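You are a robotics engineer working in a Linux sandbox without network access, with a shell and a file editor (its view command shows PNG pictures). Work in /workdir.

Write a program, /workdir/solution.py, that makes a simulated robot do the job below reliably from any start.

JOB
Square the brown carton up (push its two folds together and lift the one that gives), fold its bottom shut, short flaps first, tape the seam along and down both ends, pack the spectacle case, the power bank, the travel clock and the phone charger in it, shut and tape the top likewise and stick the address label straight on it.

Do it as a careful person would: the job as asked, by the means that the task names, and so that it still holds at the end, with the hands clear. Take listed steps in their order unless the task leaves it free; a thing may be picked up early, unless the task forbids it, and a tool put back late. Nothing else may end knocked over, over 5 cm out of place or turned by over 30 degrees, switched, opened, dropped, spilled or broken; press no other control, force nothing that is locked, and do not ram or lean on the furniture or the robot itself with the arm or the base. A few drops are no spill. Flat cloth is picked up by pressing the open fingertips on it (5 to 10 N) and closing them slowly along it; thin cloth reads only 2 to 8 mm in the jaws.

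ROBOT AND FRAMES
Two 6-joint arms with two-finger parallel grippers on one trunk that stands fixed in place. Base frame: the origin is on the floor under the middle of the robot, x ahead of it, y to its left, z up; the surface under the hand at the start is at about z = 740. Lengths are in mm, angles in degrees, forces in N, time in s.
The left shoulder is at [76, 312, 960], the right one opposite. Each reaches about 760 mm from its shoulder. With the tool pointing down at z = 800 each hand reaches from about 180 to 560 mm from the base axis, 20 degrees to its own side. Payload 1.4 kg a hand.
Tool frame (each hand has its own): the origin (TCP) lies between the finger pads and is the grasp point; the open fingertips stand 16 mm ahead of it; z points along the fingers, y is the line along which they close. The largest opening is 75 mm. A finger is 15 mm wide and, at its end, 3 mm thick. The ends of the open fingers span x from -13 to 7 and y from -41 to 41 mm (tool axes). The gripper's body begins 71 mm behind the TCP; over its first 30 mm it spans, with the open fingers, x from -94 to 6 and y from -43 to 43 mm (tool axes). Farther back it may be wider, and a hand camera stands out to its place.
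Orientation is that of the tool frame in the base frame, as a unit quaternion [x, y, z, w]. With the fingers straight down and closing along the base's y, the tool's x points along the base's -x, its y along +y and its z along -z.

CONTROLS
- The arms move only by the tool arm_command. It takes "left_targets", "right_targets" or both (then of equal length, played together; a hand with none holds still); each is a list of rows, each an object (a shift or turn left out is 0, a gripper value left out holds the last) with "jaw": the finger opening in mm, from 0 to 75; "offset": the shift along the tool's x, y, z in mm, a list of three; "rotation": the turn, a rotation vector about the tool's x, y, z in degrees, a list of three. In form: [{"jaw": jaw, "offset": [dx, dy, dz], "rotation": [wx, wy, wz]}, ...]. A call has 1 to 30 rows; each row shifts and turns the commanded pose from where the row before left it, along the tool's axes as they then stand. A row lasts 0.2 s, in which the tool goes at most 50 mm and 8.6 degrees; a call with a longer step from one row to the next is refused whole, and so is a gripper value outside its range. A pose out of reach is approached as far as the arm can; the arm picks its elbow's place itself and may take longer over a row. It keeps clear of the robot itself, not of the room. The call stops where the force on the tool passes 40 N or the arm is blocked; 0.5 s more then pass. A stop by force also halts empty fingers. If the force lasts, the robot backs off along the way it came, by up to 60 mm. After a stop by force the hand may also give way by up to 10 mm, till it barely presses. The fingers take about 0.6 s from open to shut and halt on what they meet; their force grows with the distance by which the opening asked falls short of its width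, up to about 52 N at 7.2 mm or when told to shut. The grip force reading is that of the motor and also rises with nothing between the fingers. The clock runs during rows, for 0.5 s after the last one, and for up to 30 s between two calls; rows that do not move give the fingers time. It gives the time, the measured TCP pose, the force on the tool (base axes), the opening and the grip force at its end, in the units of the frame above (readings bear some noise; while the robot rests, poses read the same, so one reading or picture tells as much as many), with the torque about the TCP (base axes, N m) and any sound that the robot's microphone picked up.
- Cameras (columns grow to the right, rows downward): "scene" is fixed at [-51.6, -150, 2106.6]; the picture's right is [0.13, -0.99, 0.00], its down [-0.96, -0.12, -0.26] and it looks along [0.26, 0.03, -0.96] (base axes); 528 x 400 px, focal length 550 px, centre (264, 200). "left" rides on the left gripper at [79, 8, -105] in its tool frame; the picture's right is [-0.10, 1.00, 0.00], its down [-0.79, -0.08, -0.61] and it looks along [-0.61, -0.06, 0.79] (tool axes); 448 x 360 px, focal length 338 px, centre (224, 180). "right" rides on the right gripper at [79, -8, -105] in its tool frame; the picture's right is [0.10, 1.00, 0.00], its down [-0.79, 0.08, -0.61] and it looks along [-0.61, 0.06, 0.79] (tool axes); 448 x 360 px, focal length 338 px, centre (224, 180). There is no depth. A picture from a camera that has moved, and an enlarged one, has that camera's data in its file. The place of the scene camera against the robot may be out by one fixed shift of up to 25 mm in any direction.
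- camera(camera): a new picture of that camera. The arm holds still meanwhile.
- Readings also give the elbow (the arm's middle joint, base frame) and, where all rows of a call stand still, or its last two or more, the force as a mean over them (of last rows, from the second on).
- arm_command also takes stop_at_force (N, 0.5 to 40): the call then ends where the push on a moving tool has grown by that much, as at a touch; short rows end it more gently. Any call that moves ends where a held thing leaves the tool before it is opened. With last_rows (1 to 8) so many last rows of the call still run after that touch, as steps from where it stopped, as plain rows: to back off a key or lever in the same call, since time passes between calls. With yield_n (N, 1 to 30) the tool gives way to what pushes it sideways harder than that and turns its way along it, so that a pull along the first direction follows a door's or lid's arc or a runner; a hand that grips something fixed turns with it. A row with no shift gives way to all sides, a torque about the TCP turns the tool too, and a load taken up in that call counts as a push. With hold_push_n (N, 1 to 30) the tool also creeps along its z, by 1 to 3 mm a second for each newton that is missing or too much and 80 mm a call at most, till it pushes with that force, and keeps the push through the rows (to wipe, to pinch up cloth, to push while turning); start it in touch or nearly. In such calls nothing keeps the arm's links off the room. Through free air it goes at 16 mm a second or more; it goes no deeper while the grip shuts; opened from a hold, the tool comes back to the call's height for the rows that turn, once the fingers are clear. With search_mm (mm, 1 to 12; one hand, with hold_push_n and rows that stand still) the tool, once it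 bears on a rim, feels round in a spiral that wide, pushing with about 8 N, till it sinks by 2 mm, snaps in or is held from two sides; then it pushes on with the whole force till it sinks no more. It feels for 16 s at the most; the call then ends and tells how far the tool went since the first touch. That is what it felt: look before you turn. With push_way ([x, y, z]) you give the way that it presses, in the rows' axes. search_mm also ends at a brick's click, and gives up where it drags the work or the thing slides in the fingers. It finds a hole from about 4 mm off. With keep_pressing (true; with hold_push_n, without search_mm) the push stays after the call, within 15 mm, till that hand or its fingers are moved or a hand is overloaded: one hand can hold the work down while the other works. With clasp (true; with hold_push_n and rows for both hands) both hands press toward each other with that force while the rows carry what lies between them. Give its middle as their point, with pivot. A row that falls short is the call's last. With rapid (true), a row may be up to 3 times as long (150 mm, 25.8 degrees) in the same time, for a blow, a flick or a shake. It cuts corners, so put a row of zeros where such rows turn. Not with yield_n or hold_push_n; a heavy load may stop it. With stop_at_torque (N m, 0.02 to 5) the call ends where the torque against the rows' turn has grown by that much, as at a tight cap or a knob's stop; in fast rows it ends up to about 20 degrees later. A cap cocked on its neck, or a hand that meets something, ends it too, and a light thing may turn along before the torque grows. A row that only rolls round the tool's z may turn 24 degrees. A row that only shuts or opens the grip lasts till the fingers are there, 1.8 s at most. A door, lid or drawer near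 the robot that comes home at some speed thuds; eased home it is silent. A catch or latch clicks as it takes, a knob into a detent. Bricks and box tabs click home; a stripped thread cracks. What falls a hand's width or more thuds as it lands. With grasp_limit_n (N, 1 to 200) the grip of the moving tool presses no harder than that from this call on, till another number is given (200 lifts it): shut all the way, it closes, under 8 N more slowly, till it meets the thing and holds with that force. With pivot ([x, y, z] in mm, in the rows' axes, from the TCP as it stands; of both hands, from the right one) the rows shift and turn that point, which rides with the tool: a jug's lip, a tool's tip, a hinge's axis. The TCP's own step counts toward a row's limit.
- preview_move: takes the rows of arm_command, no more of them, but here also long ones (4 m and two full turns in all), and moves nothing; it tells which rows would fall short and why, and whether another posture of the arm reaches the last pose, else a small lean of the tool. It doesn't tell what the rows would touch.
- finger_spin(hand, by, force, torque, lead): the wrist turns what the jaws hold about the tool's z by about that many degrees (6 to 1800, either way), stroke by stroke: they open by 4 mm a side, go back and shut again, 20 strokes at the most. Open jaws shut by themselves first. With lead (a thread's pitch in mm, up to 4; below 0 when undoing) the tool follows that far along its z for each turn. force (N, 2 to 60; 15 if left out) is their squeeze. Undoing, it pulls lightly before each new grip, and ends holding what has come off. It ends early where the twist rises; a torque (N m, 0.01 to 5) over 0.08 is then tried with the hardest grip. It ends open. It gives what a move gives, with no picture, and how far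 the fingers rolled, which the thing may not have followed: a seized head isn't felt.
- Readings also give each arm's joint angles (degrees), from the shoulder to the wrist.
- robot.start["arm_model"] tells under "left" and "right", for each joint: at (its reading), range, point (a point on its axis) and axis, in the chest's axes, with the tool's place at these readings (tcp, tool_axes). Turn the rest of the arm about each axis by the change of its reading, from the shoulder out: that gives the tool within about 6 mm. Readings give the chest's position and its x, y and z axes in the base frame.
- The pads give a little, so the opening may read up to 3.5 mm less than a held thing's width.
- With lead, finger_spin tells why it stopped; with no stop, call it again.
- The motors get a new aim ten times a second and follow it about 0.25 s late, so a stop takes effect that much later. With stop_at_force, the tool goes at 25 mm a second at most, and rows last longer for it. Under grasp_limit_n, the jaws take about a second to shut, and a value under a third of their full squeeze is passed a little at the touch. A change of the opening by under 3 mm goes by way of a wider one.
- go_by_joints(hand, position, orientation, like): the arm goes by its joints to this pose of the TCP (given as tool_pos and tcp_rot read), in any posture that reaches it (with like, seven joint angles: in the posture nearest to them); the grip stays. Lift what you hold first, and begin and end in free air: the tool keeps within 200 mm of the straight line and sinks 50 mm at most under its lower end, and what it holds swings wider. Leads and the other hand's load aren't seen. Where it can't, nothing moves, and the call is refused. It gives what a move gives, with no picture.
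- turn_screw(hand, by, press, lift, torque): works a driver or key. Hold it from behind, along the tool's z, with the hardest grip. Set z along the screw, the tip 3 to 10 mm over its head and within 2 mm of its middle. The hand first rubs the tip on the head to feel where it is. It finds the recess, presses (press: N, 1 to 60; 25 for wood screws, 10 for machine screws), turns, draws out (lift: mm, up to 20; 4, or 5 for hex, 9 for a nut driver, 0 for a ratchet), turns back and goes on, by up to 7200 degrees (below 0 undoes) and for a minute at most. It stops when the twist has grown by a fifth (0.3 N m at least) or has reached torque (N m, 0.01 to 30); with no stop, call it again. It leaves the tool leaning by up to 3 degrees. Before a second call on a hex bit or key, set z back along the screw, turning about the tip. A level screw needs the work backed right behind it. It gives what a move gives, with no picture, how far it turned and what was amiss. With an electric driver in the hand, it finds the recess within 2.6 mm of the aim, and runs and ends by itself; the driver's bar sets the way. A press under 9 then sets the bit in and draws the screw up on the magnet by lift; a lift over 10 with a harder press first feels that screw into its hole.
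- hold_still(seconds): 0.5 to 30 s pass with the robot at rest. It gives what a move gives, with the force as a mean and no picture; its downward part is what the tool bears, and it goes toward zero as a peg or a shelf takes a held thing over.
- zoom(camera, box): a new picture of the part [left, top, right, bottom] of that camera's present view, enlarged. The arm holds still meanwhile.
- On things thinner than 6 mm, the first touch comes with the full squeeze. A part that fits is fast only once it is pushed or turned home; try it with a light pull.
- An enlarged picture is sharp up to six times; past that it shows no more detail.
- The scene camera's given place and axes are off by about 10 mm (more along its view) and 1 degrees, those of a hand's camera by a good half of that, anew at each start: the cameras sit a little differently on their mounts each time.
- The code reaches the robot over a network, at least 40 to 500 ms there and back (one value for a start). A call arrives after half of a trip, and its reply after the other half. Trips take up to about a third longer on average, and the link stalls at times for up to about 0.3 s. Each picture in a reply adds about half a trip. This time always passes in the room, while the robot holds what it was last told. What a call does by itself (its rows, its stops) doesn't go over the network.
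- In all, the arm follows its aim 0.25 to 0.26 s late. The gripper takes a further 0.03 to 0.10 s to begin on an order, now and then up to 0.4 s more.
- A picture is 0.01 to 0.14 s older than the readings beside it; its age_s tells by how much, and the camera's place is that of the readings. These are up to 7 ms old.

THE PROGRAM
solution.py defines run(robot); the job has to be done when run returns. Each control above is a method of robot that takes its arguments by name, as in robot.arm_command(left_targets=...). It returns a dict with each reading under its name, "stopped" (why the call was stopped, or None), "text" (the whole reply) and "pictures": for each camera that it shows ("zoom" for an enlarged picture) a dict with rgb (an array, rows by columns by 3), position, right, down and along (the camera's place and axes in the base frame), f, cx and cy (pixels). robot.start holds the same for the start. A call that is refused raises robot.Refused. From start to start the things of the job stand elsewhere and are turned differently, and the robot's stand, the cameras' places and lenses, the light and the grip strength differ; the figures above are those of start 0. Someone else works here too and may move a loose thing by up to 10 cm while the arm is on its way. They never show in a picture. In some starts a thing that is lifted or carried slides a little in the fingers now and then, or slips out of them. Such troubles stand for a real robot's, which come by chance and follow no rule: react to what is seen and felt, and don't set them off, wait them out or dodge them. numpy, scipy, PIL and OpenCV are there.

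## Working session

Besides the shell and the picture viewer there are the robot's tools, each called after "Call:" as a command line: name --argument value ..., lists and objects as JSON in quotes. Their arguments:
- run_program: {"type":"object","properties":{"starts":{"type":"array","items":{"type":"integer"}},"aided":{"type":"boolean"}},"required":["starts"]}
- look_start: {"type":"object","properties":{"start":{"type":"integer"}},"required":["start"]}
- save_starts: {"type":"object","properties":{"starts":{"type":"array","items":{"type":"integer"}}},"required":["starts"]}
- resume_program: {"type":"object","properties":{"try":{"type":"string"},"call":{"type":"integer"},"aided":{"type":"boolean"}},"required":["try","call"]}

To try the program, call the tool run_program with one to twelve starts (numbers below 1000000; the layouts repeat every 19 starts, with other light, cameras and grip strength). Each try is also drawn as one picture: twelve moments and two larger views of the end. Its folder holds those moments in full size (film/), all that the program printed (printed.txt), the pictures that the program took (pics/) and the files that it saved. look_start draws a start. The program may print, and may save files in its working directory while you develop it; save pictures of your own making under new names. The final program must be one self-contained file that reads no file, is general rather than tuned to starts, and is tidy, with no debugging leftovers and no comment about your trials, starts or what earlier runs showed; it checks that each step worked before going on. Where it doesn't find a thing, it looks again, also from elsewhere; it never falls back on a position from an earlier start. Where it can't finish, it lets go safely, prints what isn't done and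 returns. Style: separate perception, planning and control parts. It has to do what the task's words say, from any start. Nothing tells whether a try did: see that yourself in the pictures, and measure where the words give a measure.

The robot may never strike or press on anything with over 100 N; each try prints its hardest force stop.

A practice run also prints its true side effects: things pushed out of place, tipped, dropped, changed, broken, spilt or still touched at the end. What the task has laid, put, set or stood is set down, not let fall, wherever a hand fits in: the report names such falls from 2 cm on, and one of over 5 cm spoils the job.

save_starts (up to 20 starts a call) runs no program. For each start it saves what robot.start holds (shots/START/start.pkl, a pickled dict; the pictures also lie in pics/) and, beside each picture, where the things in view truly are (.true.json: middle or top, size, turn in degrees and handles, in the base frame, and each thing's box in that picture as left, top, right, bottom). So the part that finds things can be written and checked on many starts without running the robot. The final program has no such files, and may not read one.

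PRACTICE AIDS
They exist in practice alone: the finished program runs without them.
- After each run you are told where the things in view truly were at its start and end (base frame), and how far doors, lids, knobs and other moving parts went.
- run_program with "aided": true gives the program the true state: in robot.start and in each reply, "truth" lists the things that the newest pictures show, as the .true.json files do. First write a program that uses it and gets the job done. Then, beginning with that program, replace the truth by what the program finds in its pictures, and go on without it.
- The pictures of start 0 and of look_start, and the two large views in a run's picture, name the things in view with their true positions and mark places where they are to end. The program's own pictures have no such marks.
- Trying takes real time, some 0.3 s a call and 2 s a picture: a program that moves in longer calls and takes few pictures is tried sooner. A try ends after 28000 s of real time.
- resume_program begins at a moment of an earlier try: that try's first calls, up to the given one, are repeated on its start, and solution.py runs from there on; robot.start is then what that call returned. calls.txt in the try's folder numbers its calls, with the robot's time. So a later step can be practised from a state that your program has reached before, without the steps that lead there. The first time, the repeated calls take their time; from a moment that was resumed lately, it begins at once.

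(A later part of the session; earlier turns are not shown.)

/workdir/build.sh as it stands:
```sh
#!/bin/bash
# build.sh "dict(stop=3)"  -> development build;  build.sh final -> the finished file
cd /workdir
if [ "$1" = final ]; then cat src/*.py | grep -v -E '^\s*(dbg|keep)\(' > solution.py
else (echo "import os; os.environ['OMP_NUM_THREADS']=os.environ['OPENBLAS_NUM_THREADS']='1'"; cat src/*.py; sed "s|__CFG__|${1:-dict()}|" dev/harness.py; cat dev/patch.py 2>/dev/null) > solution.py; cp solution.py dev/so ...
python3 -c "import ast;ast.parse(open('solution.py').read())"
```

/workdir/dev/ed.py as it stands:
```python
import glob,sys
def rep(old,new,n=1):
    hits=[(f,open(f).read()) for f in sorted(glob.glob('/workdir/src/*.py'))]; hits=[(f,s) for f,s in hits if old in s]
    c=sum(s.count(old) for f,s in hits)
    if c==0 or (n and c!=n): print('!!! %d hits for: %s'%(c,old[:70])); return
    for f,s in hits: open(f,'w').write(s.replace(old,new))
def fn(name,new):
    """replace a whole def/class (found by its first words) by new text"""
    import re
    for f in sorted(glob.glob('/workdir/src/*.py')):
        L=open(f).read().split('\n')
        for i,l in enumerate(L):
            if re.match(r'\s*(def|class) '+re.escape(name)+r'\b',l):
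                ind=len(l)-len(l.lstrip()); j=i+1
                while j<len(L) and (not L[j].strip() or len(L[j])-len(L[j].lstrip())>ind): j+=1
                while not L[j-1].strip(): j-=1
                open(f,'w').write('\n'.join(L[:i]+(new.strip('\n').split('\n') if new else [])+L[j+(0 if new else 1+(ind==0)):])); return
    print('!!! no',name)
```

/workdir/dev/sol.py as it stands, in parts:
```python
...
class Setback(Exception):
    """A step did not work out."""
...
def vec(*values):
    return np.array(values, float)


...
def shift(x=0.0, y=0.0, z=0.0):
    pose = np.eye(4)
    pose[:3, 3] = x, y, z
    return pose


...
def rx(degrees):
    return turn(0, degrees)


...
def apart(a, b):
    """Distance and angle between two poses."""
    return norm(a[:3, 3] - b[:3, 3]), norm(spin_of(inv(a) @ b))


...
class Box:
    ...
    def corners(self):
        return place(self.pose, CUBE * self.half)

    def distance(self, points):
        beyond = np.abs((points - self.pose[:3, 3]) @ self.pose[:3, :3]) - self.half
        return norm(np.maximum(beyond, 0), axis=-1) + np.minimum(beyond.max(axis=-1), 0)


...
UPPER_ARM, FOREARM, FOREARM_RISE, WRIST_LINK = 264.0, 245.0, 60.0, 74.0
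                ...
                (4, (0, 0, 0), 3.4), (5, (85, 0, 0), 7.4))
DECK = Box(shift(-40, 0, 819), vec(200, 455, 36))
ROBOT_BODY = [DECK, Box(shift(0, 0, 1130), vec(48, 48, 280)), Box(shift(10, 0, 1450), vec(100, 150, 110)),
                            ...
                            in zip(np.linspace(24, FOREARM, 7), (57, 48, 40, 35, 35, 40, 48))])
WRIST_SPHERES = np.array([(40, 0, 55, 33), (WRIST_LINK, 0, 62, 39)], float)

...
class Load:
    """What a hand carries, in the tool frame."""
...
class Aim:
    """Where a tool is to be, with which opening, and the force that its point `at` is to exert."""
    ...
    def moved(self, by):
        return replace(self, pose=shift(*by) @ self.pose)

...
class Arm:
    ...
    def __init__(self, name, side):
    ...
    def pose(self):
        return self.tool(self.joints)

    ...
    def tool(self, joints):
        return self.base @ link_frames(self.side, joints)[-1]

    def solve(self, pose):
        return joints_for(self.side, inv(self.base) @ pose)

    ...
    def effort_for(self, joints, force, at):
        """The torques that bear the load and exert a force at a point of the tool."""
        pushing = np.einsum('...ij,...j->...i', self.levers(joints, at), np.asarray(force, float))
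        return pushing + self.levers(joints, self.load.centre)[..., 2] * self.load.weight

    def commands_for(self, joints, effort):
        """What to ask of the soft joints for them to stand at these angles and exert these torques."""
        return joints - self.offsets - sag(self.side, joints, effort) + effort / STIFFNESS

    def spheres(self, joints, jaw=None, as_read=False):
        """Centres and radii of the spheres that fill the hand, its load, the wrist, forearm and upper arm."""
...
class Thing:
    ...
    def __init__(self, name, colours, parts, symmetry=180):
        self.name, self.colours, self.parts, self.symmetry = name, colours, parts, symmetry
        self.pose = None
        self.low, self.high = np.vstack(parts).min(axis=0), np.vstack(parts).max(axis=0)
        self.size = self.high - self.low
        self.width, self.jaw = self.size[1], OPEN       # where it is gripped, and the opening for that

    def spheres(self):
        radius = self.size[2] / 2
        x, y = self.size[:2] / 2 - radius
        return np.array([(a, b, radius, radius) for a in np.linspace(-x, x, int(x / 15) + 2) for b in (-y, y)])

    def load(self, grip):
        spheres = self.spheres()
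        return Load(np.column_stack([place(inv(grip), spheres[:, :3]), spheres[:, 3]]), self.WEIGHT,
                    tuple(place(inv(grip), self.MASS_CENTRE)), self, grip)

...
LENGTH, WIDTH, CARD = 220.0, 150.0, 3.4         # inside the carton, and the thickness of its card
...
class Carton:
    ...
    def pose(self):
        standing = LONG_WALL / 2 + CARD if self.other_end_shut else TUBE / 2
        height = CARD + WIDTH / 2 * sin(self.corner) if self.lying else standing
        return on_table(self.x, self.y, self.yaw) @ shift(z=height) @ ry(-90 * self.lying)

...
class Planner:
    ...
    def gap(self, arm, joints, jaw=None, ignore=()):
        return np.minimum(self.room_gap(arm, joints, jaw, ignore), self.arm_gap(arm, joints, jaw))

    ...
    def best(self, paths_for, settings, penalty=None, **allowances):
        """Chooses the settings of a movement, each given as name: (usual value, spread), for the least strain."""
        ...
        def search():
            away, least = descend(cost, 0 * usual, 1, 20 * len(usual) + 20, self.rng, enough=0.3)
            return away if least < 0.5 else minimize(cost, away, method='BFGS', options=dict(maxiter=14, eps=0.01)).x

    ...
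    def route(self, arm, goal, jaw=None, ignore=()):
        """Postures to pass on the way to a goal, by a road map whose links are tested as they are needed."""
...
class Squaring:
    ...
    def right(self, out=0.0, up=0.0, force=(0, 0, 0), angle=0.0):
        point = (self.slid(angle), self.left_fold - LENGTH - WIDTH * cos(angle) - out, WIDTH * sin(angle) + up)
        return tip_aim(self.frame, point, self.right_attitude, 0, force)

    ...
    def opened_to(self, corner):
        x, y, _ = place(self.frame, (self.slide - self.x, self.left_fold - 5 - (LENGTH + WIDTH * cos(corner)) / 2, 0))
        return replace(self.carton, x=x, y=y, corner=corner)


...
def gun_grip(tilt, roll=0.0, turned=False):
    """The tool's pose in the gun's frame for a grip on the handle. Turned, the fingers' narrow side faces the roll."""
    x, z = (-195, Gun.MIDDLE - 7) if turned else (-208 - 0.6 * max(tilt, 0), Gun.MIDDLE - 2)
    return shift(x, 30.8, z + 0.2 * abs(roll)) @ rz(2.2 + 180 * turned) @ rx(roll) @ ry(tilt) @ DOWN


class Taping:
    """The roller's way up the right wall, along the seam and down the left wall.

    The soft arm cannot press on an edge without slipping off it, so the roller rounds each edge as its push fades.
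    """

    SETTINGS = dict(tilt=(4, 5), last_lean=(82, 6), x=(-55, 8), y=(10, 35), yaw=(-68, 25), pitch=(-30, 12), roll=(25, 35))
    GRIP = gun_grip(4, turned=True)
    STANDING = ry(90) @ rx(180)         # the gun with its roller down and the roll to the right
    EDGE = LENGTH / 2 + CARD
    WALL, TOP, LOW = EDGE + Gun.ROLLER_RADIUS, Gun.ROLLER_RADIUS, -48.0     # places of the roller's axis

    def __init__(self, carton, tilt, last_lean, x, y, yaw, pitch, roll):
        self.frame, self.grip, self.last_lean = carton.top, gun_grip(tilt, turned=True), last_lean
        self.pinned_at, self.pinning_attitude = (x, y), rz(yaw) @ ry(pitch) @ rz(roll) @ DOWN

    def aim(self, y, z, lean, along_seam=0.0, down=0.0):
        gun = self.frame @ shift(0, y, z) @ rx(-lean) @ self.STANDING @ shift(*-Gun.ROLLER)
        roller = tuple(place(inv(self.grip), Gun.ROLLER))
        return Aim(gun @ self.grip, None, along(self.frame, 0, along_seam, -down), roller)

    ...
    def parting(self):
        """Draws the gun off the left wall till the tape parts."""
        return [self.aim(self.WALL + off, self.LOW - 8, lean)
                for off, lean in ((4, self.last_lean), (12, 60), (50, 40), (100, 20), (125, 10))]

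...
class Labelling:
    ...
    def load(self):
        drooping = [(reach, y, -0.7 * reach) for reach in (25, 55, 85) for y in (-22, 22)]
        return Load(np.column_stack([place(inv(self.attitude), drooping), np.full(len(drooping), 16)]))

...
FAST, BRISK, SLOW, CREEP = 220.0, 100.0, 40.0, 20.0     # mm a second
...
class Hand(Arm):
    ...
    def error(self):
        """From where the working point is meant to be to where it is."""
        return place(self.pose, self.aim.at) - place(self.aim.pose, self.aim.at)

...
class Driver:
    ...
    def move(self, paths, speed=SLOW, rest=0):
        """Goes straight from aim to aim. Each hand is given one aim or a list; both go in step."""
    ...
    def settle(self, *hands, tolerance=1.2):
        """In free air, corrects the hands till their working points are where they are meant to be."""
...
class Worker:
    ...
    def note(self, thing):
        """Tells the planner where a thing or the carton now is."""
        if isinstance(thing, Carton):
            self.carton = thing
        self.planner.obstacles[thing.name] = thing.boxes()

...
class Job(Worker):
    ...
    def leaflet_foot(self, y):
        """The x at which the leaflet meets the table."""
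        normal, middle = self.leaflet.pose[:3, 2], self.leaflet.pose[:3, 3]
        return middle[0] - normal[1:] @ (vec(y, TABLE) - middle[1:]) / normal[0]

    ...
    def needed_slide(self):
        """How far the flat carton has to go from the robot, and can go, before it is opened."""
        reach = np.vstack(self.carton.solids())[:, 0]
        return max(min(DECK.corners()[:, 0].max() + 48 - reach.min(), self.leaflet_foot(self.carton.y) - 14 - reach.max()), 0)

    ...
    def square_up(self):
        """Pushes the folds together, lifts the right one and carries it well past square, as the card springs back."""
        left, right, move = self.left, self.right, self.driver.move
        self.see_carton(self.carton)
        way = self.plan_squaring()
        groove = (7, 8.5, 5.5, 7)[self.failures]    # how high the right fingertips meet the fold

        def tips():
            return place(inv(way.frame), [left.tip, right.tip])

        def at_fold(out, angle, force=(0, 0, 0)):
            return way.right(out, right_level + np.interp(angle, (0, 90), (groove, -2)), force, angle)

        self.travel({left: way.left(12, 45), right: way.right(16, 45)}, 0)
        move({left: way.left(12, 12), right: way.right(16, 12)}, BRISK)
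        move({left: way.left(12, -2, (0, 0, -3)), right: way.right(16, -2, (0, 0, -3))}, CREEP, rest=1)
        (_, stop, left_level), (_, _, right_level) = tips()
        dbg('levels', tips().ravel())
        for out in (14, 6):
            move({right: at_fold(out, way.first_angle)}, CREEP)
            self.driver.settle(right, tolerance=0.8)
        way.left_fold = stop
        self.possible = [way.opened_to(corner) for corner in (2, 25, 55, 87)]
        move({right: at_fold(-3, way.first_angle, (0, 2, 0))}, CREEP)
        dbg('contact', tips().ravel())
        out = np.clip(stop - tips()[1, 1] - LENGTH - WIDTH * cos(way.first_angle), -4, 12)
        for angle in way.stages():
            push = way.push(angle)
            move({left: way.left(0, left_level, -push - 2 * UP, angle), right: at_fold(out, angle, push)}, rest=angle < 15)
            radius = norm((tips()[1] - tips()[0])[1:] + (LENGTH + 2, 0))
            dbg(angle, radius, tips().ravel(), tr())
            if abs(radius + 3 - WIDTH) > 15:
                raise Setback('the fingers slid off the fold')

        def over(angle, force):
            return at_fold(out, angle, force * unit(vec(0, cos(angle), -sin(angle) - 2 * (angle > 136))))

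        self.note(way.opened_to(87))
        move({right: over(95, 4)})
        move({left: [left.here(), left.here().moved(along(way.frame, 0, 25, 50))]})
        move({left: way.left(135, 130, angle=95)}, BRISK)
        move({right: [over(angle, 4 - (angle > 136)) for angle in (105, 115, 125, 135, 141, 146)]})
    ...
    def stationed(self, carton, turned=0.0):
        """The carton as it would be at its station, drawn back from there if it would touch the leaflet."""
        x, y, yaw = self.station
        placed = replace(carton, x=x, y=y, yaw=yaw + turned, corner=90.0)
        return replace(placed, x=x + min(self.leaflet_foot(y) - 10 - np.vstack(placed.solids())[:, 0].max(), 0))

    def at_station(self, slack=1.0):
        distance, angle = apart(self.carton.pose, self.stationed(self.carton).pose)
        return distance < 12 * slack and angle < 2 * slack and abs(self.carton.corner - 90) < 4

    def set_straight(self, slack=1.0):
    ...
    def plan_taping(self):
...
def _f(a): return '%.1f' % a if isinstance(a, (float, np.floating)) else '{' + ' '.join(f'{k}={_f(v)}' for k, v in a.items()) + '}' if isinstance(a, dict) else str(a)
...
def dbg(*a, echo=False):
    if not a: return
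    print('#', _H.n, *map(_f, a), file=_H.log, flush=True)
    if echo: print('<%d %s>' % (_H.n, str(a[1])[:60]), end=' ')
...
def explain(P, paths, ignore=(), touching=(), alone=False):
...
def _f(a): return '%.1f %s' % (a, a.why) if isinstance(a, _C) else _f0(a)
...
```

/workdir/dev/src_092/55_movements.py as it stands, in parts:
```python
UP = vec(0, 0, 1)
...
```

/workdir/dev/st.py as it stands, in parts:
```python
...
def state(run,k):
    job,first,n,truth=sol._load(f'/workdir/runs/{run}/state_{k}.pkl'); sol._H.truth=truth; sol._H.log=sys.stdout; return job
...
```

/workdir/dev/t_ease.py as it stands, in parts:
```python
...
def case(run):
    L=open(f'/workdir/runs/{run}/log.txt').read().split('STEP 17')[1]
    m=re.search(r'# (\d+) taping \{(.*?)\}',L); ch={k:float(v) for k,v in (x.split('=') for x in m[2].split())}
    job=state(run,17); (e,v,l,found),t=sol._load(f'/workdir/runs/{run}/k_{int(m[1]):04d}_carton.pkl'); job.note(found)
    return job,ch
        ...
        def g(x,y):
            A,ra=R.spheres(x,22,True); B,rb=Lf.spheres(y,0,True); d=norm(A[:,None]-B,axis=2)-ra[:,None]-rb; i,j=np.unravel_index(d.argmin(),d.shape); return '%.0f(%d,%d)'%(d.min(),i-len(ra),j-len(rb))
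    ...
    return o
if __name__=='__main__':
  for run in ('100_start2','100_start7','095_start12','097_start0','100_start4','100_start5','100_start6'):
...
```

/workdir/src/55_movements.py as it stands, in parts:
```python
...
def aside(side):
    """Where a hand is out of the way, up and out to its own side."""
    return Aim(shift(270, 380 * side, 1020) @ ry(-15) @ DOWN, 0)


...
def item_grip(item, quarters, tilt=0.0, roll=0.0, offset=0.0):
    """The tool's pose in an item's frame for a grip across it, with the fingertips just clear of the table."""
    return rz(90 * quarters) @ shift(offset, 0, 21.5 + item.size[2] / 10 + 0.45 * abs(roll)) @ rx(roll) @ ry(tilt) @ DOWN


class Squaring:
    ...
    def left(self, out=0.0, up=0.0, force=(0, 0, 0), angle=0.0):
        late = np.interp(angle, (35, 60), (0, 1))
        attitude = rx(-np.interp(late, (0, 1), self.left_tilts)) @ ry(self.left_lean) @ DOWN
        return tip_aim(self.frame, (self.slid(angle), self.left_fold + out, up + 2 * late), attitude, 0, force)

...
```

```bash
cd /workdir; ls runs/100_start2/film | tail -4; (sed "s/if __name__=='__main__':/if 0:/" dev/t_ease.py; cat <<'EOF'
for run in ('100_start2','100_start7','095_start12','100_start5'):
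    job,ch=case(run); way=Taping(job.carton,**ch); R=job.right
    a=way.parting()[0]; q=R.solve(a.pose); R.load=job.gun.load(way.grip); c=R.commands_for(q,R.effort_for(q,a.force,a.at)); R.load=Load()
    for tag,z,ar in (('true',q,False),('cmd',c,True)):
        A,ra=R.spheres(z,22,ar); g=DECK.distance(A)-ra; o=np.argsort(g)[:3]
        print(run,tag,[(int(i-len(ra)),int(g[i]),np.round(A[i]).astype(int).tolist()) for i in o])
    print('  station',job.station,'foot %.0f'%job.leaflet_foot(-122))
EOF
) | dev/py; for r in 095_start12 097_start0 099_start1 100_start{2,4,5,6,7}; do echo -n "$r: "; grep -E '^# [0-9]+ roll' runs/$r/log.txt | sed -E 's/.*roll \[ *(-?[0-9.]+).*/\1/' | tr '\n' ' '; echo; done
```

```text
08_974s.png
09_1139s.png
10_1407s.png
11_1624s.png
100_start2 true [(-8, 15, [222, 181, 870]), (-9, 26, [214, 154, 895]), (-20, 32, [231, 249, 859])]
100_start2 cmd [(-8, 17, [215, 191, 890]), (-20, 32, [224, 260, 884]), (-9, 35, [207, 164, 914])]
  station (np.float64(404.1067788011014), -122.0, 1.5) foot 495
100_start7 true [(-8, 16, [224, 182, 867]), (-9, 26, [216, 156, 891]), (-20, 35, [234, 251, 857])]
100_start7 cmd [(-8, 20, [221, 194, 886]), (-9, 35, [212, 166, 909]), (-20, 36, [230, 263, 880])]
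  station (np.float64(400.98782377055136), -122.0, 1.5) foot 492
095_start12 true [(-8, 33, [242, 183, 849]), (-9, 36, [234, 158, 875]), (-10, 45, [226, 133, 901])]
095_start12 cmd [(-8, 21, [228, 185, 871]), (-9, 31, [220, 158, 895]), (-20, 42, [239, 253, 872])]
  station (415, -122.0, 1.5) foot 643
100_start5 true [(-8, 35, [244, 187, 858]), (-9, 39, [235, 161, 882]), (-10, 48, [226, 134, 906])]
100_start5 cmd [(-8, 28, [232, 192, 882]), (-9, 39, [223, 164, 904]), (-20, 49, [243, 261, 881])]
  station (415, -122.0, 1.5) foot 581
095_start12: 0.8 -2.5 3.6 -3.7 -5.7 -12.7 -0. -1.6 3.6 -3.3 -3.2 -5.6 
097_start0: 1.1 -3.4 1.1 -2. -1.3 -4.3 1.8 -1.4 1.8 -0.4 -0.8 -4.4 
099_start1: -2.3 -4.7 -3. -5.4 -0.5 -5. -4.7 -7.4 -4.6 -5. -0.1 -4.7 -4. -5. 
100_start2: -0.3 -3.4 3.5 -3.5 -1.2 -3.6 -2.2 -5.6 1. -4.7 -3.3 -6.9 0.6 -2.8 4.3 -1.9 -0.4 -2.5 -1.2 -3.2 3.8 -3.4 -2.9 -14.4 
100_start4: -1.5 -2.1 3.8 -2. -2.1 -5.4 -1.8 -4.9 2.9 -3.4 -1.5 -2.8 
100_start5: -1.2 -3.3 5. -2.2 -2.4 -4.1 0.5 -4.2 2.6 -2.1 -1.2 -7.4 
100_start6: -3.3 -3.2 0.8 -1.9 -0.9 -4.9 -1.1 -6.6 3.5 -3.5 -2.4 -4.1 
100_start7: -1.7 -7.6 -0.2 -4.6 -4.4 -12. -2.1 -5.6 -1.1 -4.2 -4.4 -9. 
```

```bash
cd /workdir; sed -n 135,185p src/50_planning.py; dev/g 100 7 "SETBACK|shift plan|spot (power|travel)|packing|placed" 150 | sed -n 1,40p; dev/g 100 3 "" 150 | awk '$2>=163' | head -40
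```

```text
    def way_out(self, arm):
        """A straight shift of the tool, upward if it can be, that takes the arm away from what it is close to."""
        ways = unit(np.vstack([UP, -arm.pose[:3, 2], UP + self.rng.normal(size=(80, 3))]))
        joints = arm.solve(np.array([[shift(*reach * way) @ arm.pose for reach in (8, 20, 40, 65)] for way in ways]))
        merits = (np.minimum(self.gap(arm, joints), 25).sum(axis=1) + 40 * ways[:, 2]
                  + 20 * np.minimum(arm.margin(joints).min(axis=1) - 3, 0))
        return 65 * ways[merits.argmax()]

    def free_together(self, goals, jaw):
        """Whether both arms can go straight to their goals at the same time."""
        shares = np.linspace(0, 1, 40)[:, None]
        (arm, own), (other, theirs) = [(arm, arm.joints + shares * (goal - arm.joints)) for arm, goal in goals.items()]
        gaps = (self.room_gap(arm, own, jaw), self.room_gap(other, theirs, jaw), self.arm_gap(arm, own, jaw, theirs, jaw))
        return all(gap.min() > min(20, gap[0] - 1, gap[-1] - 1) for gap in gaps)

    def route(self, arm, goal, jaw=None, ignore=()):
        """Postures to pass on the way to a goal, by a road map whose links are tested as they are needed."""
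        ends = np.array([arm.joints, goal])
        end_gaps = self.gap(arm, ends, jaw, ignore)
        if end_gaps[1] < -12 or arm.margin(goal) < -1:
            raise Setback(f'the {arm.name} arm cannot take the pose that is needed')

        def free(joints, wanted):
            needed = np.minimum(wanted, (end_gaps - 2 + wanted / 60 * cdist(joints, ends)).min(axis=1))
            return self.gap(arm, joints, jaw, ignore) > needed

        for count, spread, wanted in ((0, 0, 22), (60, 20, 22), (120, 35, 15), (200, 25, 8), (250, 50, 4)):
            shares = np.clip(self.rng.uniform(-0.3, 1.3, (count, 1)), 0, 1)
            scatter = spread * self.rng.random((count, 1)) * self.rng.normal(size=(count, 6))
            nodes = ends[0] + shares * (ends[1] - ends[0]) + scatter
            nodes = np.vstack([ends, nodes[(arm.margin(nodes) > 3) & free(nodes, wanted)] if count else nodes])
            lengths = cdist(nodes, nodes) ** 1.1 + 15
            tested = set()
            for _ in range(1 + 2 * count):
                _, before = dijkstra(lengths, indices=1, return_predecessors=True)
                if before[0] < 0:
                    break
                way = [0]
                while way[-1] != 1:
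                    way.append(before[way[-1]])
                for a, b in zip(way, way[1:]):
                    steps = int(norm(nodes[a] - nodes[b]) / 3) + 2
                    if (a, b) not in tested and not free(np.linspace(nodes[a], nodes[b], steps), wanted).all():
                        lengths[a, b] = lengths[b, a] = 0
                        break
                    tested.add((a, b))
                else:
                    return list(nodes[way[1:]])
        raise Setback(f'the {arm.name} arm finds no free way')


# 76 spot power bank 0.9 217,106/-81 err -0.6,-0.2/0.4
# 76 spot travel clock 0.8 421,-16/-11 err 0.5,-0.8/-0.3
# 78 shift plan travel clock [8.7 8.7 1. 0.9]
# 81 spot travel clock 1.0 420,-20/-12 err -0.6,-5.3/-0.7
# 85 spot travel clock 1.1 421,-17/-12 err -0.1,-2.0/-0.5
# 297 packing spectacle case {yaw=0.0} 0.0 
# 298 shift plan spectacle case [1.2 2.2]
# 333 placed [0.6 -0.2 6.2] carton 471,-115,792 y-84 t90? e case 422,-115,769 y6 t11
# 342 packing power bank {yaw=0.0} 0.0 
# 343 shift plan power bank [67.6 67.6]
# 343 SETBACK the power bank is out of the left arm's reach | <lambda>:2507 pack:2384 pick_up:1927 plan:2380
# 348 packing power bank {yaw=0.0} 0.0 
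# 349 shift plan power bank [67.7 67.7]
# 352 spot power bank 1.1 219,101/-81 err 1.4,-5.3/0.3
# 357 spot power bank 1.1 218,99/-81 err 0.3,-6.6/-0.1
# 369 spot power bank 1.1 325,70/0 err 7.3,-1.6/0.4
# 374 spot power bank 1.0 321,70/0 err 3.4,-2.0/0.2
# 381 placed [-1.9 -1.4 4.9] carton 471,-115,792 y-84 t90? r bank 380,-160,759 y6 t1
# 389 packing travel clock {yaw=0.0} 0.0 
# 390 shift plan travel clock [1.3 0.3 1.3 0. 1.3 0. ]
# 393 spot travel clock 1.1 508,285/1 err 1.2,0.4/1.2
# 400 spot travel clock 1.1 508,286/1 err 1.0,1.1/1.2
# 412 spot travel clock 1.1 322,71/-45 err -1.7,-0.4/0.3
# 421 spot travel clock 0.9 239,78/-40 err -3.0,-2.3/5.8
# 427 spot travel clock 1.1 243,81/-46 err -0.5,0.9/0.5
# 428 shift plan travel clock [10.8 9.6 3.7 0.9 34.2 38.7]
# 431 spot travel clock 1.1 245,80/-45 err 1.9,-0.3/0.8
# 436 spot travel clock 1.1 245,80/-46 err 1.5,-0.1/0.5
# 448 spot travel clock 1.1 321,71/-44 err -1.4,-1.0/0.6
# 454 spot travel clock 1.1 319,72/-44 err -2.7,-0.2/0.6
# 464 placed [1.7 -0.5 7.7] clock 375,-83,764 y95 t2 carton 469,-115,792 y-84 t90?
# 475 packing phone charger {yaw=0.0} 0.0 
# 476 shift plan phone charger [0.2 0. 0.2 0. ]
# 514 placed [-1.7 -0.6 3.8] carton 471,-115,792 y-84 t90? harger 377,-119,785 y6 t1
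# 616 SETBACK the right arm finds no free way [from: ] [to: ] | <lambda>:2500 tape:2310 set_down:1859 travel:1739
# 167 carton 0.95 484,-339/1.0 c2.0 f[0 0 0 0] err [-2.7 -0.7 -0.3] | carton 485,-263,742 y-89 t0
# 167 squaring 0 {x=-3.4 left_tilt=38.4 left_late_tilt=51.5 left_lean=-6.4 right_tilt=30.7 right_lean=-21.3} 5.3 
# 170 levels [-2. 201.6 -0.9 -5. -200.6 -0.7]
# 179 contact [-2.1 201.6 -0.7 1.5 -171.6 2.8]
# 180 0.0 153.1 [-0.4 201.7 -0.2 0.4 -173.4 3.3] carton 487,-251,742 y-89 t0
# 181 5 153.5 [-0.4 201.9 -0.3 -0.2 -172.8 15.2] carton 486,-251,746 y-89 t2
# 182 12 155.1 [-0.8 202.6 -0.7 -1.2 -170.8 32.6] carton 485,-250,751 y-89 t5
# 183 19 157.8 [-0.5 203.4 -1. -0. -167.9 49.9] carton 486,-249,756 y-89 t7
# 184 28 161.0 [-1. 203.1 -1. -1. -164.8 67. ] carton 485,-248,761 y-89 t10
# 185 40 169.0 [-0.4 204.6 -1.2 3.3 -156.4 94.7] carton 487,-245,769 y-89 t15
# 185 SETBACK the fingers slid off the fold | square_up:2112
# 191 carton 0.97 486,-325/1.3 c3.0 f[0 0 0 0] err [-2.7 -0.7 -0.3] | carton 487,-249,742 y-89 t0
# 195 carton 0.96 486,-324/1.0 c3.0 f[0 0 0 0] err [-2.6 -0.5 -0.3] | carton 487,-249,742 y-89 t0
# 195 squaring 0 {x=-3.9 left_tilt=37.9 left_late_tilt=51.6 left_lean=-7.0 right_tilt=32.8 right_lean=-20.5} 3.5 
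# 198 levels [-0.8 202.6 -0.7 -3.8 -201.7 -0.9]
# 207 contact [-0.4 202.5 -0.5 1.4 -170.3 3. ]
# 208 0.0 152.5 [-0.1 203.1 -0.3 -0.6 -171.2 5.2] carton 488,-235,743 y-89 t1
# 209 5 152.9 [-0.5 203.2 -0.5 -0.6 -170.9 15.7] carton 488,-235,746 y-89 t2
# 210 12 153.8 [-0.3 203.3 -0. -2. -169.1 32. ] carton 488,-234,751 y-89 t5
# 211 19 156.3 [-0.4 204.3 -1.3 -2. -166.2 47.5] carton 488,-233,755 y-89 t7
# 212 28 161.0 [0.1 204.8 -0.5 -1.5 -162.1 69.7] carton 488,-232,762 y-89 t11
# 213 40 167.9 [1.1 207. -0.3 2.6 -153.4 94.9] carton 489,-227,769 y-89 t15
# 213 SETBACK the fingers slid off the fold | square_up:2112
# 220 carton 0.96 490,-308/1.1 c2.5 f[0 0 0 0] err [-0.7 -0.6 -0.3] | carton 489,-232,742 y-89 t0
# 224 carton 0.95 489,-307/1.3 c2.5 f[0 0 0 0] err [-2.2 0.4 -0.3] | carton 489,-232,742 y-89 t0
# 224 squaring 0 {x=-4.0 left_tilt=37.4 left_late_tilt=51.8 left_lean=-7.2 right_tilt=32.7 right_lean=-17.9} 2.4 
# 227 levels [-2.1 201.3 -0.5 -3.8 -201.7 -1.4]
# 233 contact [-1.8 201.3 0.1 2.3 -171.3 2.4]
# 234 0.0 152.6 [-1.1 201.8 -0.5 1.5 -172.7 2.5] carton 491,-219,742 y-89 t0
# 235 5 152.4 [-1. 201.7 0.1 -0.2 -172.3 11.9] carton 490,-218,745 y-89 t2
# 236 12 153.8 [-0.7 202.6 -0.2 -1.8 -170.2 30. ] carton 490,-218,750 y-89 t4
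# 237 19 156.5 [-0.1 203.1 -0.3 -1.3 -168.1 46.8] carton 490,-217,755 y-90 t7
# 238 28 161.2 [0.4 204.5 -1. -0.8 -163.8 66.6] carton 490,-215,761 y-90 t10
# 239 40 166.8 [0.9 204.3 0.1 2.3 -156.7 92.4] carton 491,-212,769 y-89 t14
# 239 SETBACK the fingers slid off the fold | square_up:2112
```

```bash
cd /workdir; for r in $(ls -d runs/08[4-9]_* runs/09*_* runs/100_*); do [ -f $r/log.txt ] && grep -A4 -E '^# [0-9]+ levels' <(grep -E '^# [0-9]+ (levels|contact|-?[0-9.]+ 1[0-9][0-9]\.)' $r/log.txt) | python3 -c "
import sys,re
L=[l for l in sys.stdin if l[0]=='#']
for i in range(0,len(L)-4,5):
    v=[[float(x) for x in re.search(r'\[(.*?)\]',l)[1].split()] for l in L[i:i+5]]
    lw=[(re.search(r'lw:(\d+)',l) or [0,'-'])[1] for l in L[i+2:i+5]]; t=[(re.search(r' t(\d+)',l) or [0,'-'])[1] for l in L[i+2:i+5]]
    print('$r'[5:],'lev %.1f %.1f'%(v[0][2],v[0][5]),'cz %.1f span %.1f'%(v[1][5]-v[0][5],v[1][1]-v[1][4]),'pz %.1f lz %.1f span %.1f dy %.1f'%(v[2][5]-v[0][5],v[2][2]-v[0][2],v[2][1]-v[2][4],v[2][1]-v[0][1]),'lw',*lw,'t',*t)
"; done; sed -n '/^class Squaring/,/^class Tumble/p' src/55_movements.py
```

```text
093_start0 lev 4.1 2.7 cz 7.6 span 365.4 pz 8.7 lz 0.5 span 367.4 dy 2.2 lw - 11 19 t 0 0 0
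093_start0 lev 4.9 0.7 cz 9.3 span 366.0 pz 10.6 lz 0.6 span 368.7 dy 2.9 lw 5 14 20 t 0 0 0
093_start12 lev -1.8 -2.9 cz 8.9 span 371.1 pz 11.1 lz 0.9 span 372.1 dy -0.9 lw 4 11 19 t 0 0 0
093_start16 lev 1.0 1.2 cz 7.2 span 365.1 pz 9.1 lz -0.3 span 367.3 dy 1.6 lw 3 12 - t 0 0 -
093_start4 lev 0.2 -0.4 cz 7.6 span 370.0 pz -0.2 lz -0.4 span 401.7 dy -0.7 lw - - 3 t - - 0
095_start0 lev 4.4 2.4 cz 6.0 span 369.9 pz 8.0 lz 0.7 span 372.1 dy 1.7 lw - 6 13 t 0 0 0
095_start12 lev -0.9 -2.0 cz 5.4 span 370.6 pz 8.4 lz 0.0 span 371.0 dy -0.5 lw - - - t 1 1 4
095_start12 lev -1.1 -1.6 cz 7.4 span 370.1 pz 12.6 lz 1.3 span 370.5 dy -0.8 lw 4 6 14 t 0 0 0
095_start16 lev 1.4 2.1 cz 10.1 span 368.7 pz 11.1 lz -0.1 span 370.6 dy 1.8 lw - 5 13 t 0 0 0
095_start4 lev -2.1 0.7 cz 9.3 span 366.3 pz 10.9 lz 0.3 span 365.3 dy 0.1 lw - 6 13 t 0 0 0
097_start0 lev 4.6 2.2 cz 8.3 span 370.5 pz 11.4 lz 0.8 span 372.5 dy 1.9 lw 3 6 13 t 0 0 0
097_start1 lev 2.2 0.1 cz 8.1 span 370.4 pz 14.9 lz 0.7 span 371.8 dy 0.7 lw 5 7 14 t 0 0 0
099_start1 lev 2.0 -0.1 cz 6.7 span 369.8 pz 11.7 lz -0.3 span 370.4 dy -0.1 lw 4 6 13 t 0 0 0
099_start2 lev 2.8 0.7 cz 8.0 span 369.9 pz 11.9 lz 0.1 span 372.8 dy 1.7 lw 3 7 14 t 0 0 0
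099_start4 lev -1.7 0.1 cz 8.6 span 365.6 pz 10.2 lz -0.3 span 365.1 dy 0.1 lw - 6 13 t 0 0 0
100_start2 lev 3.2 0.9 cz 7.2 span 371.8 pz 10.6 lz 0.6 span 374.2 dy 1.3 lw 3 7 13 t 0 0 0
100_start3 lev -0.9 -0.7 cz 3.5 span 373.2 pz 4.0 lz 0.7 span 375.1 dy 0.1 lw - - - t 0 2 5
100_start3 lev -0.7 -0.9 cz 3.9 span 372.8 pz 6.1 lz 0.4 span 374.3 dy 0.5 lw - - - t 1 2 5
100_start3 lev -0.5 -1.4 cz 3.8 span 372.6 pz 3.9 lz 0.0 span 374.5 dy 0.5 lw - - - t 0 2 4
100_start4 lev -2.0 0.3 cz 9.1 span 368.1 pz 11.1 lz 0.8 span 368.0 dy -1.1 lw - 6 13 t 0 0 0
100_start5 lev 0.4 0.8 cz 9.0 span 371.1 pz 11.9 lz 0.7 span 372.4 dy -0.3 lw 3 6 14 t 0 0 0
100_start6 lev 0.8 0.4 cz 5.7 span 368.5 pz 8.9 lz -0.2 span 368.8 dy 0.5 lw - - - t 1 2 4
100_start7 lev 2.8 1.7 cz 9.0 span 372.6 pz 10.4 lz -0.2 span 376.2 dy 2.6 lw - 6 13 t 0 0 0
class Squaring:
    """The left fingertips stop the carton's left fold while the right ones lift the other and carry it over.

    As it begins to open, both slide it away from the robot by `slide`, or its flaps would catch under the deck.
    """

    FOLD = (LENGTH + WIDTH) / 2
    ANGLES, FORCES = (0, 5, 12, 19, 28, 40, 60, 75, 90), (15, 15, 15, 14, 11, 8, 4, 3, 3)

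    def __init__(self, carton, slide, x, left_tilt, left_late_tilt, left_lean, right_tilt, right_lean):
        self.carton, self.slide, self.x = carton, slide, x
        self.first_angle = carton.corner if carton.corner > 7 else 0.0
        self.frame = on_table(carton.x, carton.y, carton.yaw) @ shift(x)
        self.left_tilts, self.left_lean = (left_tilt, left_late_tilt), left_lean
        self.right_attitude = rx(right_tilt) @ ry(right_lean) @ DOWN
        self.left_fold = (LENGTH + WIDTH * cos(self.first_angle)) / 2

    def slid(self, angle):
        return np.interp(angle - self.first_angle, (4, 12), (0, self.slide))

    def left(self, out=0.0, up=0.0, force=(0, 0, 0), angle=0.0):
        late = np.interp(angle, (35, 60), (0, 1))
        attitude = rx(-np.interp(late, (0, 1), self.left_tilts)) @ ry(self.left_lean) @ DOWN
        return tip_aim(self.frame, (self.slid(angle), self.left_fold + out, up + 2 * late), attitude, 0, force)

    def right(self, out=0.0, up=0.0, force=(0, 0, 0), angle=0.0):
        point = (self.slid(angle), self.left_fold - LENGTH - WIDTH * cos(angle) - out, WIDTH * sin(angle) + up)
        return tip_aim(self.frame, point, self.right_attitude, 0, force)

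    def push(self, angle):
        """The force along the line from the right fold to the left one. With less, the whole carton would rise."""
        return np.interp(angle, self.ANGLES, self.FORCES) * unit(vec(0, LENGTH + WIDTH * cos(angle), -WIDTH * sin(angle)))

    def stages(self):
        return [self.first_angle] + [angle for angle in self.ANGLES if angle > self.first_angle + 3]

    def opened_to(self, corner):
        x, y, _ = place(self.frame, (self.slide - self.x, self.left_fold - 5 - (LENGTH + WIDTH * cos(corner)) / 2, 0))
        return replace(self.carton, x=x, y=y, corner=corner)


class Tumble:
```

```bash
cd /workdir; dev/raw 100 3 169 181 100; dev/raw 100 3 198 208 100;  dev/raw 100 3 227 234 100; dev/g 100 6 "^# [0-9]+ (squaring|levels|contact|-?[0-9.]+ 1[0-9][0-9]\.)" 130 | head -9; grep -h "squaring [0-9]" runs/095_start12/log.txt runs/100_start{2,4,5,7}/log.txt | cut -c1-130
```

```text
169 arm l[480,-136,770] w0 r[479,-559,775] w0 
170 arm l[479,-132,756] w0 r[476,-557,760] w0 
171 arm r[478,-554,764] w0 
172 arm r[486,-550,771] w0 
173 arm r[481,-556,770] w0 
174 arm r[482,-557,768] w0 
175 arm r[482,-544,765] w0 
176 arm r[484,-546,772] w0 
177 arm r[484,-545,772] w0 
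178 arm r[482,-548,767] w0 
179 arm r[483,-524,764] w0 
180 arm l[477,-140,760] w0 r[481,-521,764] w0 
181 arm l[477,-140,760] w0 r[481,-520,776] w0 
198 arm l[481,-117,756] w0 r[480,-545,759] w0 
199 arm r[481,-540,765] w0 
200 arm r[488,-539,773] w0 
201 arm r[480,-540,766] w0 
202 arm r[484,-543,773] w0 
203 arm r[485,-530,771] w0 
204 arm r[484,-535,774] w0 
205 arm r[484,-532,767] w0 
206 arm r[482,-529,766] w0 
207 arm r[485,-509,764] w0 
208 arm l[479,-124,760] w0 r[482,-505,766] w0 
227 arm l[482,-100,755] w0 r[484,-526,759] w0 
228 arm r[486,-522,761] w0 
229 arm r[491,-520,767] w0 
230 arm r[488,-524,770] w0 
231 arm r[487,-524,765] w0 
232 arm r[489,-512,765] w0 
233 arm r[491,-492,763] w0 
234 arm l[480,-108,759] w0 r[488,-488,763] w0 
# 148 squaring 0 {x=2.1 left_tilt=38.0 left_late_tilt=51.5 left_lean=-7.2 right_tilt=33.6 right_lean=-3.2} 1.2 
# 151 levels [-4.1 200. 0.8 -1. -201.8 0.4]
# 160 contact [-4.8 199.9 0.3 1.8 -168.6 6.1]
# 161 0.0 147.1 [-5.3 200.5 0.6 2.2 -168.3 9.3] carton 440,-127,743 y-90 t1
# 162 5 147.6 [-5.3 200.3 0.7 3.6 -168.3 17.8] carton 441,-127,745 y-90 t2
# 163 12 149.5 [-5.4 200.4 0.4 7.4 -167. 35.2] carton 442,-126,750 y-90 t4
# 164 19 151.5 [-5.9 200.5 0.2 7.1 -164.1 51.3] carton 442,-126,755 y-90 t7
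# 165 28 155.4 [-5.1 200.6 0.3 6.5 -161.3 68.1] carton 442,-125,760 y-90 t10
# 166 40 150.1 [-3.8 201.8 0.5 2.6 -136.5 95.4] carton 442,-126,742 y-90 t0 lw:38
# 115 squaring 0 {x=6.3 left_tilt=37.9 left_late_tilt=51.4 left_lean=-7.2 right_tilt=31.0 right_lean=-9.0} 2.6 
# 141 squaring 0 {x=-0.1 left_tilt=38.0 left_late_tilt=51.5 left_lean=-7.2 right_tilt=35.0 right_lean=-8.1} 0.9 
# 133 squaring 0 {x=-1.6 left_tilt=38.0 left_late_tilt=51.5 left_lean=-6.9 right_tilt=31.1 right_lean=-13.7} 2.8 
# 133 squaring 0 {x=-0.1 left_tilt=38.0 left_late_tilt=51.5 left_lean=-7.2 right_tilt=35.0 right_lean=-8.0} 0.9 
# 121 squaring 0 {x=-0.1 left_tilt=38.0 left_late_tilt=51.5 left_lean=-7.1 right_tilt=35.0 right_lean=-8.1} 0.9 
# 114 squaring 0 {x=-2.9 left_tilt=38.0 left_late_tilt=51.5 left_lean=-7.2 right_tilt=32.9 right_lean=-12.9} 1.4 
```

```bash
cd /workdir; python3 - <<'EOF'
import sys; sys.path.insert(0,'dev')
from ed import *
rep("""        groove = (7, 8.5, 5.5, 7)[self.failures]    # how high the right fingertips meet the fold
""","""        height = wanted = (8, 9.3, 7, 8.5)[self.failures]   # of the right fingertips: they have to meet the upper card
""")
rep("np.interp(angle, (0, 90), (groove, -2))","np.interp(angle, (0, 90), (height, -2))")
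rep("""        for out in (14, 6):
            move({right: at_fold(out, way.first_angle)}, CREEP)
            self.driver.settle(right, tolerance=0.8)
        way.left_fold = stop
        self.possible = [way.opened_to(corner) for corner in (2, 25, 55, 87)]
        move({right: at_fold(-3, way.first_angle, (0, 2, 0))}, CREEP)
        dbg('contact', tips().ravel())
""","""        clear, way.left_fold = 16 + stop - way.left_fold, stop
        self.possible = [way.opened_to(corner) for corner in (2, 25, 55, 87)]
        for _ in range(5):
            move({right: [at_fold(clear, way.first_angle), at_fold(-3, way.first_angle, (0, 2, 0))]}, CREEP)
            too_high = height + right.error()[2] - wanted
            dbg('contact', tips().ravel(), height, too_high)
            if abs(too_high) < 1.2:
                break
            height -= 0.8 * too_high
""")
rep("""            if abs(radius + 3 - WIDTH) > 15:
                raise Setback('the fingers slid off the fold')
""","""            if radius > WIDTH + 12:
                move({right: at_fold(out, way.first_angle, push)})
                raise Setback('the fold did not give')
            if radius < WIDTH - 18:
                raise Setback('the fingers slid off the fold')
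""")
rep("WRIST_SPHERES = np.array([(40, 0, 55, 33), (WRIST_LINK, 0, 62, 39)], float)","WRIST_SPHERES = np.array([(0, 5, 0, 41), (40, 0, 55, 33), (WRIST_LINK, 0, 62, 39)], float)")
rep("""    SETTINGS = dict(tilt=(4, 5), last_lean=(82, 6), x=(-55, 8), y=(10, 35), yaw=(-68, 25), pitch=(-30, 12), roll=(25, 35))
""","""    SETTINGS = dict(tilt=(4, 5), last_lean=(82, 6), drift=(5, 5),
                    x=(-55, 8), y=(10, 35), yaw=(-68, 25), pitch=(-30, 12), roll=(25, 35))
""")
rep("""    def __init__(self, carton, tilt, last_lean, x, y, yaw, pitch, roll):
        self.frame, self.grip, self.last_lean = carton.top, gun_grip(tilt, turned=True), last_lean
""","""    def __init__(self, carton, tilt, last_lean, drift, x, y, yaw, pitch, roll):
        self.frame, self.grip, self.last_lean = carton.top, gun_grip(tilt, turned=True), last_lean
        self.drift = drift      # away from the robot at the left wall, where the wrist comes close to the deck
""")
rep("""        gun = self.frame @ shift(0, y, z) @ rx(-lean)""","""        x = np.interp(y, (25, self.WALL, self.WALL + 4), (0, self.drift, self.drift + 7))
        gun = self.frame @ shift(x, y, z) @ rx(-lean)""")
EOF
./build.sh; (sed "s/if __name__=='__main__':/if 0:/" dev/t_ease.py; cat <<'EOF'
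for run in ('100_start2','100_start7','095_start12','100_start5','097_start0'):
    job,ch=case(run); R=job.right
    way=Taping(job.carton,drift=-7,**ch)
    a=way.parting()[0]; q=R.solve(a.pose); R.load=job.gun.load(way.grip); c=R.commands_for(q,R.effort_for(q,a.force,a.at)); R.load=Load()
    A,ra=R.spheres(c,22,True); print(run,'old cmd gap',(DECK.distance(A)-ra).min().round())
    job.plan_taping()
    if run[-1] in '27':
        for x in (388,396,404,412):
            job.note(replace(job.carton,x=x)); print(x,end=' '); job.plan_taping()
EOF
) | dev/py
```

```text
100_start2 old cmd gap 7.0
# 0 taping {tilt=6.7 last_lean=80.5 drift=8.9 x=-56.8 y=-4.8 yaw=-83.8 pitch=-27.2 roll=24.7} 3.5 r3*J5=172
388 # 0 taping {tilt=7.6 last_lean=79.5 drift=10.2 x=-55.7 y=12.1 yaw=-77.0 pitch=-22.3 roll=23.2} 7.0 r3*J5=173
396 # 0 taping {tilt=6.7 last_lean=80.6 drift=8.5 x=-54.2 y=-1.4 yaw=-66.6 pitch=-26.0 roll=31.7} 2.4 r3*J5=172
404 # 0 taping {tilt=5.4 last_lean=81.3 drift=5.4 x=-53.2 y=1.1 yaw=-73.3 pitch=-25.9 roll=22.1} 0.6 
412 # 0 taping {tilt=5.3 last_lean=81.0 drift=2.6 x=-54.6 y=-1.4 yaw=-62.5 pitch=-26.1 roll=32.9} 1.3 
100_start7 old cmd gap 9.0
# 0 taping {tilt=5.4 last_lean=80.3 drift=6.3 x=-56.7 y=8.4 yaw=-64.0 pitch=-27.0 roll=33.5} 0.7 
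388 # 0 taping {tilt=7.6 last_lean=79.1 drift=9.3 x=-56.4 y=4.3 yaw=-81.2 pitch=-27.6 roll=21.6} 5.1 r3*J5=173
396 # 0 taping {tilt=6.0 last_lean=79.8 drift=7.2 x=-52.9 y=0.6 yaw=-69.0 pitch=-26.4 roll=32.2} 1.2 
404 # 0 taping {tilt=5.0 last_lean=82.0 drift=5.8 x=-54.8 y=10.0 yaw=-64.8 pitch=-27.2 roll=23.8} 0.2 
412 # 0 taping {tilt=3.9 last_lean=81.7 drift=2.8 x=-55.2 y=8.3 yaw=-64.0 pitch=-26.2 roll=23.2} 0.4 
095_start12 old cmd gap 11.0
# 0 taping {tilt=4.0 last_lean=82.0 drift=5.0 x=-55.0 y=10.0 yaw=-68.0 pitch=-30.0 roll=25.0} 0.1 
388 # 0 taping {tilt=7.6 last_lean=77.9 drift=8.6 x=-57.3 y=23.7 yaw=-70.8 pitch=-24.9 roll=36.9} 5.5 Garms3=11
396 # 0 taping {tilt=5.9 last_lean=77.2 drift=4.3 x=-49.7 y=-6.7 yaw=-97.4 pitch=-32.8 roll=43.7} 7.8 Garms3=11
404 # 0 taping {tilt=7.2 last_lean=80.5 drift=7.0 x=-56.5 y=5.6 yaw=-76.7 pitch=-28.1 roll=30.5} 1.2 
412 # 0 taping {tilt=5.6 last_lean=81.4 drift=4.8 x=-56.6 y=10.6 yaw=-70.4 pitch=-28.0 roll=22.7} 0.3 
100_start5 old cmd gap 18.0
# 0 taping {tilt=4.0 last_lean=82.0 drift=5.0 x=-55.0 y=10.0 yaw=-68.0 pitch=-30.0 roll=25.0} 0.0 
097_start0 old cmd gap 23.0
# 0 taping {tilt=3.2 last_lean=82.9 drift=5.5 x=-55.2 y=1.6 yaw=-70.7 pitch=-26.3 roll=30.0} 0.3 
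```

```bash
cd /workdir; python3 - <<'EOF'
import sys; sys.path.insert(0,'dev')
from ed import *
rep("""        distance, angle = apart(self.carton.pose, self.stationed(self.carton).pose)
        return distance < 12 * slack and angle < 2 * slack and abs(self.carton.corner - 90) < 4
""","""        wanted = self.stationed(self.carton)
        distance, angle = apart(self.carton.pose, wanted.pose)
        cramped = self.carton.x < min(wanted.x - 6 * slack, DECK_FRONT + 242)
        return distance < 12 * slack and angle < 2 * slack and abs(self.carton.corner - 90) < 4 and not cramped
""")
rep("DECK = Box(shift(-40, 0, 819), vec(200, 455, 36))","DECK_FRONT = 160.0                      # of the plate on which the arms stand\nDECK = Box(shift(DECK_FRONT - 200, 0, 819), vec(200, 455, 36))")
rep("DECK.corners()[:, 0].max() + 48","DECK_FRONT + 48")
EOF
./build.sh; (sed "s/if __name__=='__main__':/if 0:/" dev/t_ease.py; cat <<'EOF'
import time
job,ch=case('100_start7'); R=job.right; way=Taping(job.carton,drift=5,**ch)
job.left.read=job.left.solve(aside(1).pose)-job.left.offsets; job.left.width=0
R.load=job.gun.load(way.grip); job.planner.obstacles.pop(job.gun.name); R.width=22
R.read=R.solve(way.parting()[-1].pose)-R.offsets
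goal=R.solve(Aim(job.gun.pose@way.grip).moved(70*UP).pose)
print(R.joints,goal,job.planner.gap(R,np.array([R.joints,goal])))
q=np.linspace(R.joints,goal,11); print(job.planner.gap(R,q)); print(sol.explain(job.planner,{R:[Aim(R.tool(x),22) for x in q]}))
for i in range(8):
    t=time.time()
    try: r=job.planner.route(R,goal); print(len(r),'%.0f'%min(job.planner.gap(R,np.linspace(a,b,30)).min() for a,b in zip([R.joints]+r,r)),end=' ')
    except sol.Setback as e: print('fail',end=' ')
    print('%.1fs'%(time.time()-t),end='; ')
job=state('100_start7',12); it=job.items[1]; print(it.pose[:2,3])
for qu in (0,2):
    ch,c=job.planner.best(lambda tilt,roll:{job.left:[Aim(it.pose@item_grip(it,qu,tilt,roll),it.jaw).moved(u*UP) for u in (0,70)]},dict(tilt=(0,18),roll=(0,6)),ignore=(it.name,),touching=('table',),alone=True); print(sol._f(ch),sol._f(c))
EOF
) | dev/py; sed -n '/^def item_grip/,/^class Labelling/p' src/55_movements.py | sed -n '1,22p;/^class Packing/,$p'
```

```text
[ 67.6  40.1  89.7 -25.2 156.2  -0.5] [-60.9  51.2  66.4  62.2  84.8  91.8] [25.4 39.3]
[ 25.4 -23.  -33.4 -35.6 -44.6 -43.9 -36.6 -28.4  13.1  40.1  39.3]
r4s29:table=-45 r6s48:leaflet=-37 r4s45:en back=-20 r1s32:s label=-23 r1s35:carton=-12
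4 25 2.2s; 3 25 2.0s; fail 11.8s; 4 5 11.4s; 4 16 2.6s; 5 24 2.2s; 3 22 2.1s; 4 14 10.5s; [217.4 105.8]
{tilt=-1.6 roll=-12.0} 67.6 G0l0s-38=6
{tilt=-6.8 roll=18.5} 457.4 l0J6=136 l0s13:robot=4 G0l0s-33=1
def item_grip(item, quarters, tilt=0.0, roll=0.0, offset=0.0):
    """The tool's pose in an item's frame for a grip across it, with the fingertips just clear of the table."""
    return rz(90 * quarters) @ shift(offset, 0, 21.5 + item.size[2] / 10 + 0.45 * abs(roll)) @ rx(roll) @ ry(tilt) @ DOWN


class Squaring:
    """The left fingertips stop the carton's left fold while the right ones lift the other and carry it over.

    As it begins to open, both slide it away from the robot by `slide`, or its flaps would catch under the deck.
    """

    FOLD = (LENGTH + WIDTH) / 2
    ANGLES, FORCES = (0, 5, 12, 19, 28, 40, 60, 75, 90), (15, 15, 15, 14, 11, 8, 4, 3, 3)

    def __init__(self, carton, slide, x, left_tilt, left_late_tilt, left_lean, right_tilt, right_lean):
        self.carton, self.slide, self.x = carton, slide, x
        self.first_angle = carton.corner if carton.corner > 7 else 0.0
        self.frame = on_table(carton.x, carton.y, carton.yaw) @ shift(x)
        self.left_tilts, self.left_lean = (left_tilt, left_late_tilt), left_lean
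        self.right_attitude = rx(right_tilt) @ ry(right_lean) @ DOWN
        self.left_fold = (LENGTH + WIDTH * cos(self.first_angle)) / 2

class Packing:
    """The right hand's way into the open carton with an item. The slots are clear of the short flaps' swing."""

    FLOOR = 2 * CARD + 0.6
    SLOTS = {'spectacle case': Slot((27, 0, 0), 7, roll=10), 'power bank': Slot((-19, -43, 0), -28, -6),
             'travel clock': Slot((-19, 41, 0), 15, 12), 'phone charger': Slot((-18, -4, 24), 3)}

    def __init__(self, carton, item, yaw):
        slot = self.SLOTS[item.name]
        self.grip, self.yaw = item_grip(item, 0, slot.tilt, 0, slot.offset), yaw
        self.frame = on_table(carton.x, carton.y, carton.yaw) @ shift(z=self.FLOOR)
        self.pose = self.frame @ shift(*slot.place) @ rz(yaw - 90)
        self.held = self.pose @ shift(z=0.4 * item.size[1] * sin(slot.roll)) @ rx(slot.roll)
        self.inward = along(self.frame, -14 * np.sign(slot.place[0]), 8 - slot.tilt)
        self.heights = vec(LONG_WALL + FLAP + 18, 75, 48) - slot.place[2]

    def aim(self, up, off_the_walls=False):
        return Aim(self.held @ self.grip, at=(0, 0, 0)).moved(up * UP + off_the_walls * self.inward)

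    def way_in(self):
        return [self.aim(up, off) for up, off in zip(self.heights, (True, True, False))]

    def making_room(self):
        """The shut fingers' way to slide the spectacle case up to the far wall, where the open hand does not fit."""
        return [tip_aim(self.frame, (x, -3, z), ry(-7) @ rz(self.yaw - 90) @ DOWN, 0)
                for x, z in ((10, 56), (-14, 52), (-14, 17), (20, 17), (8, 20), (8, 70))]


class Labelling:
```

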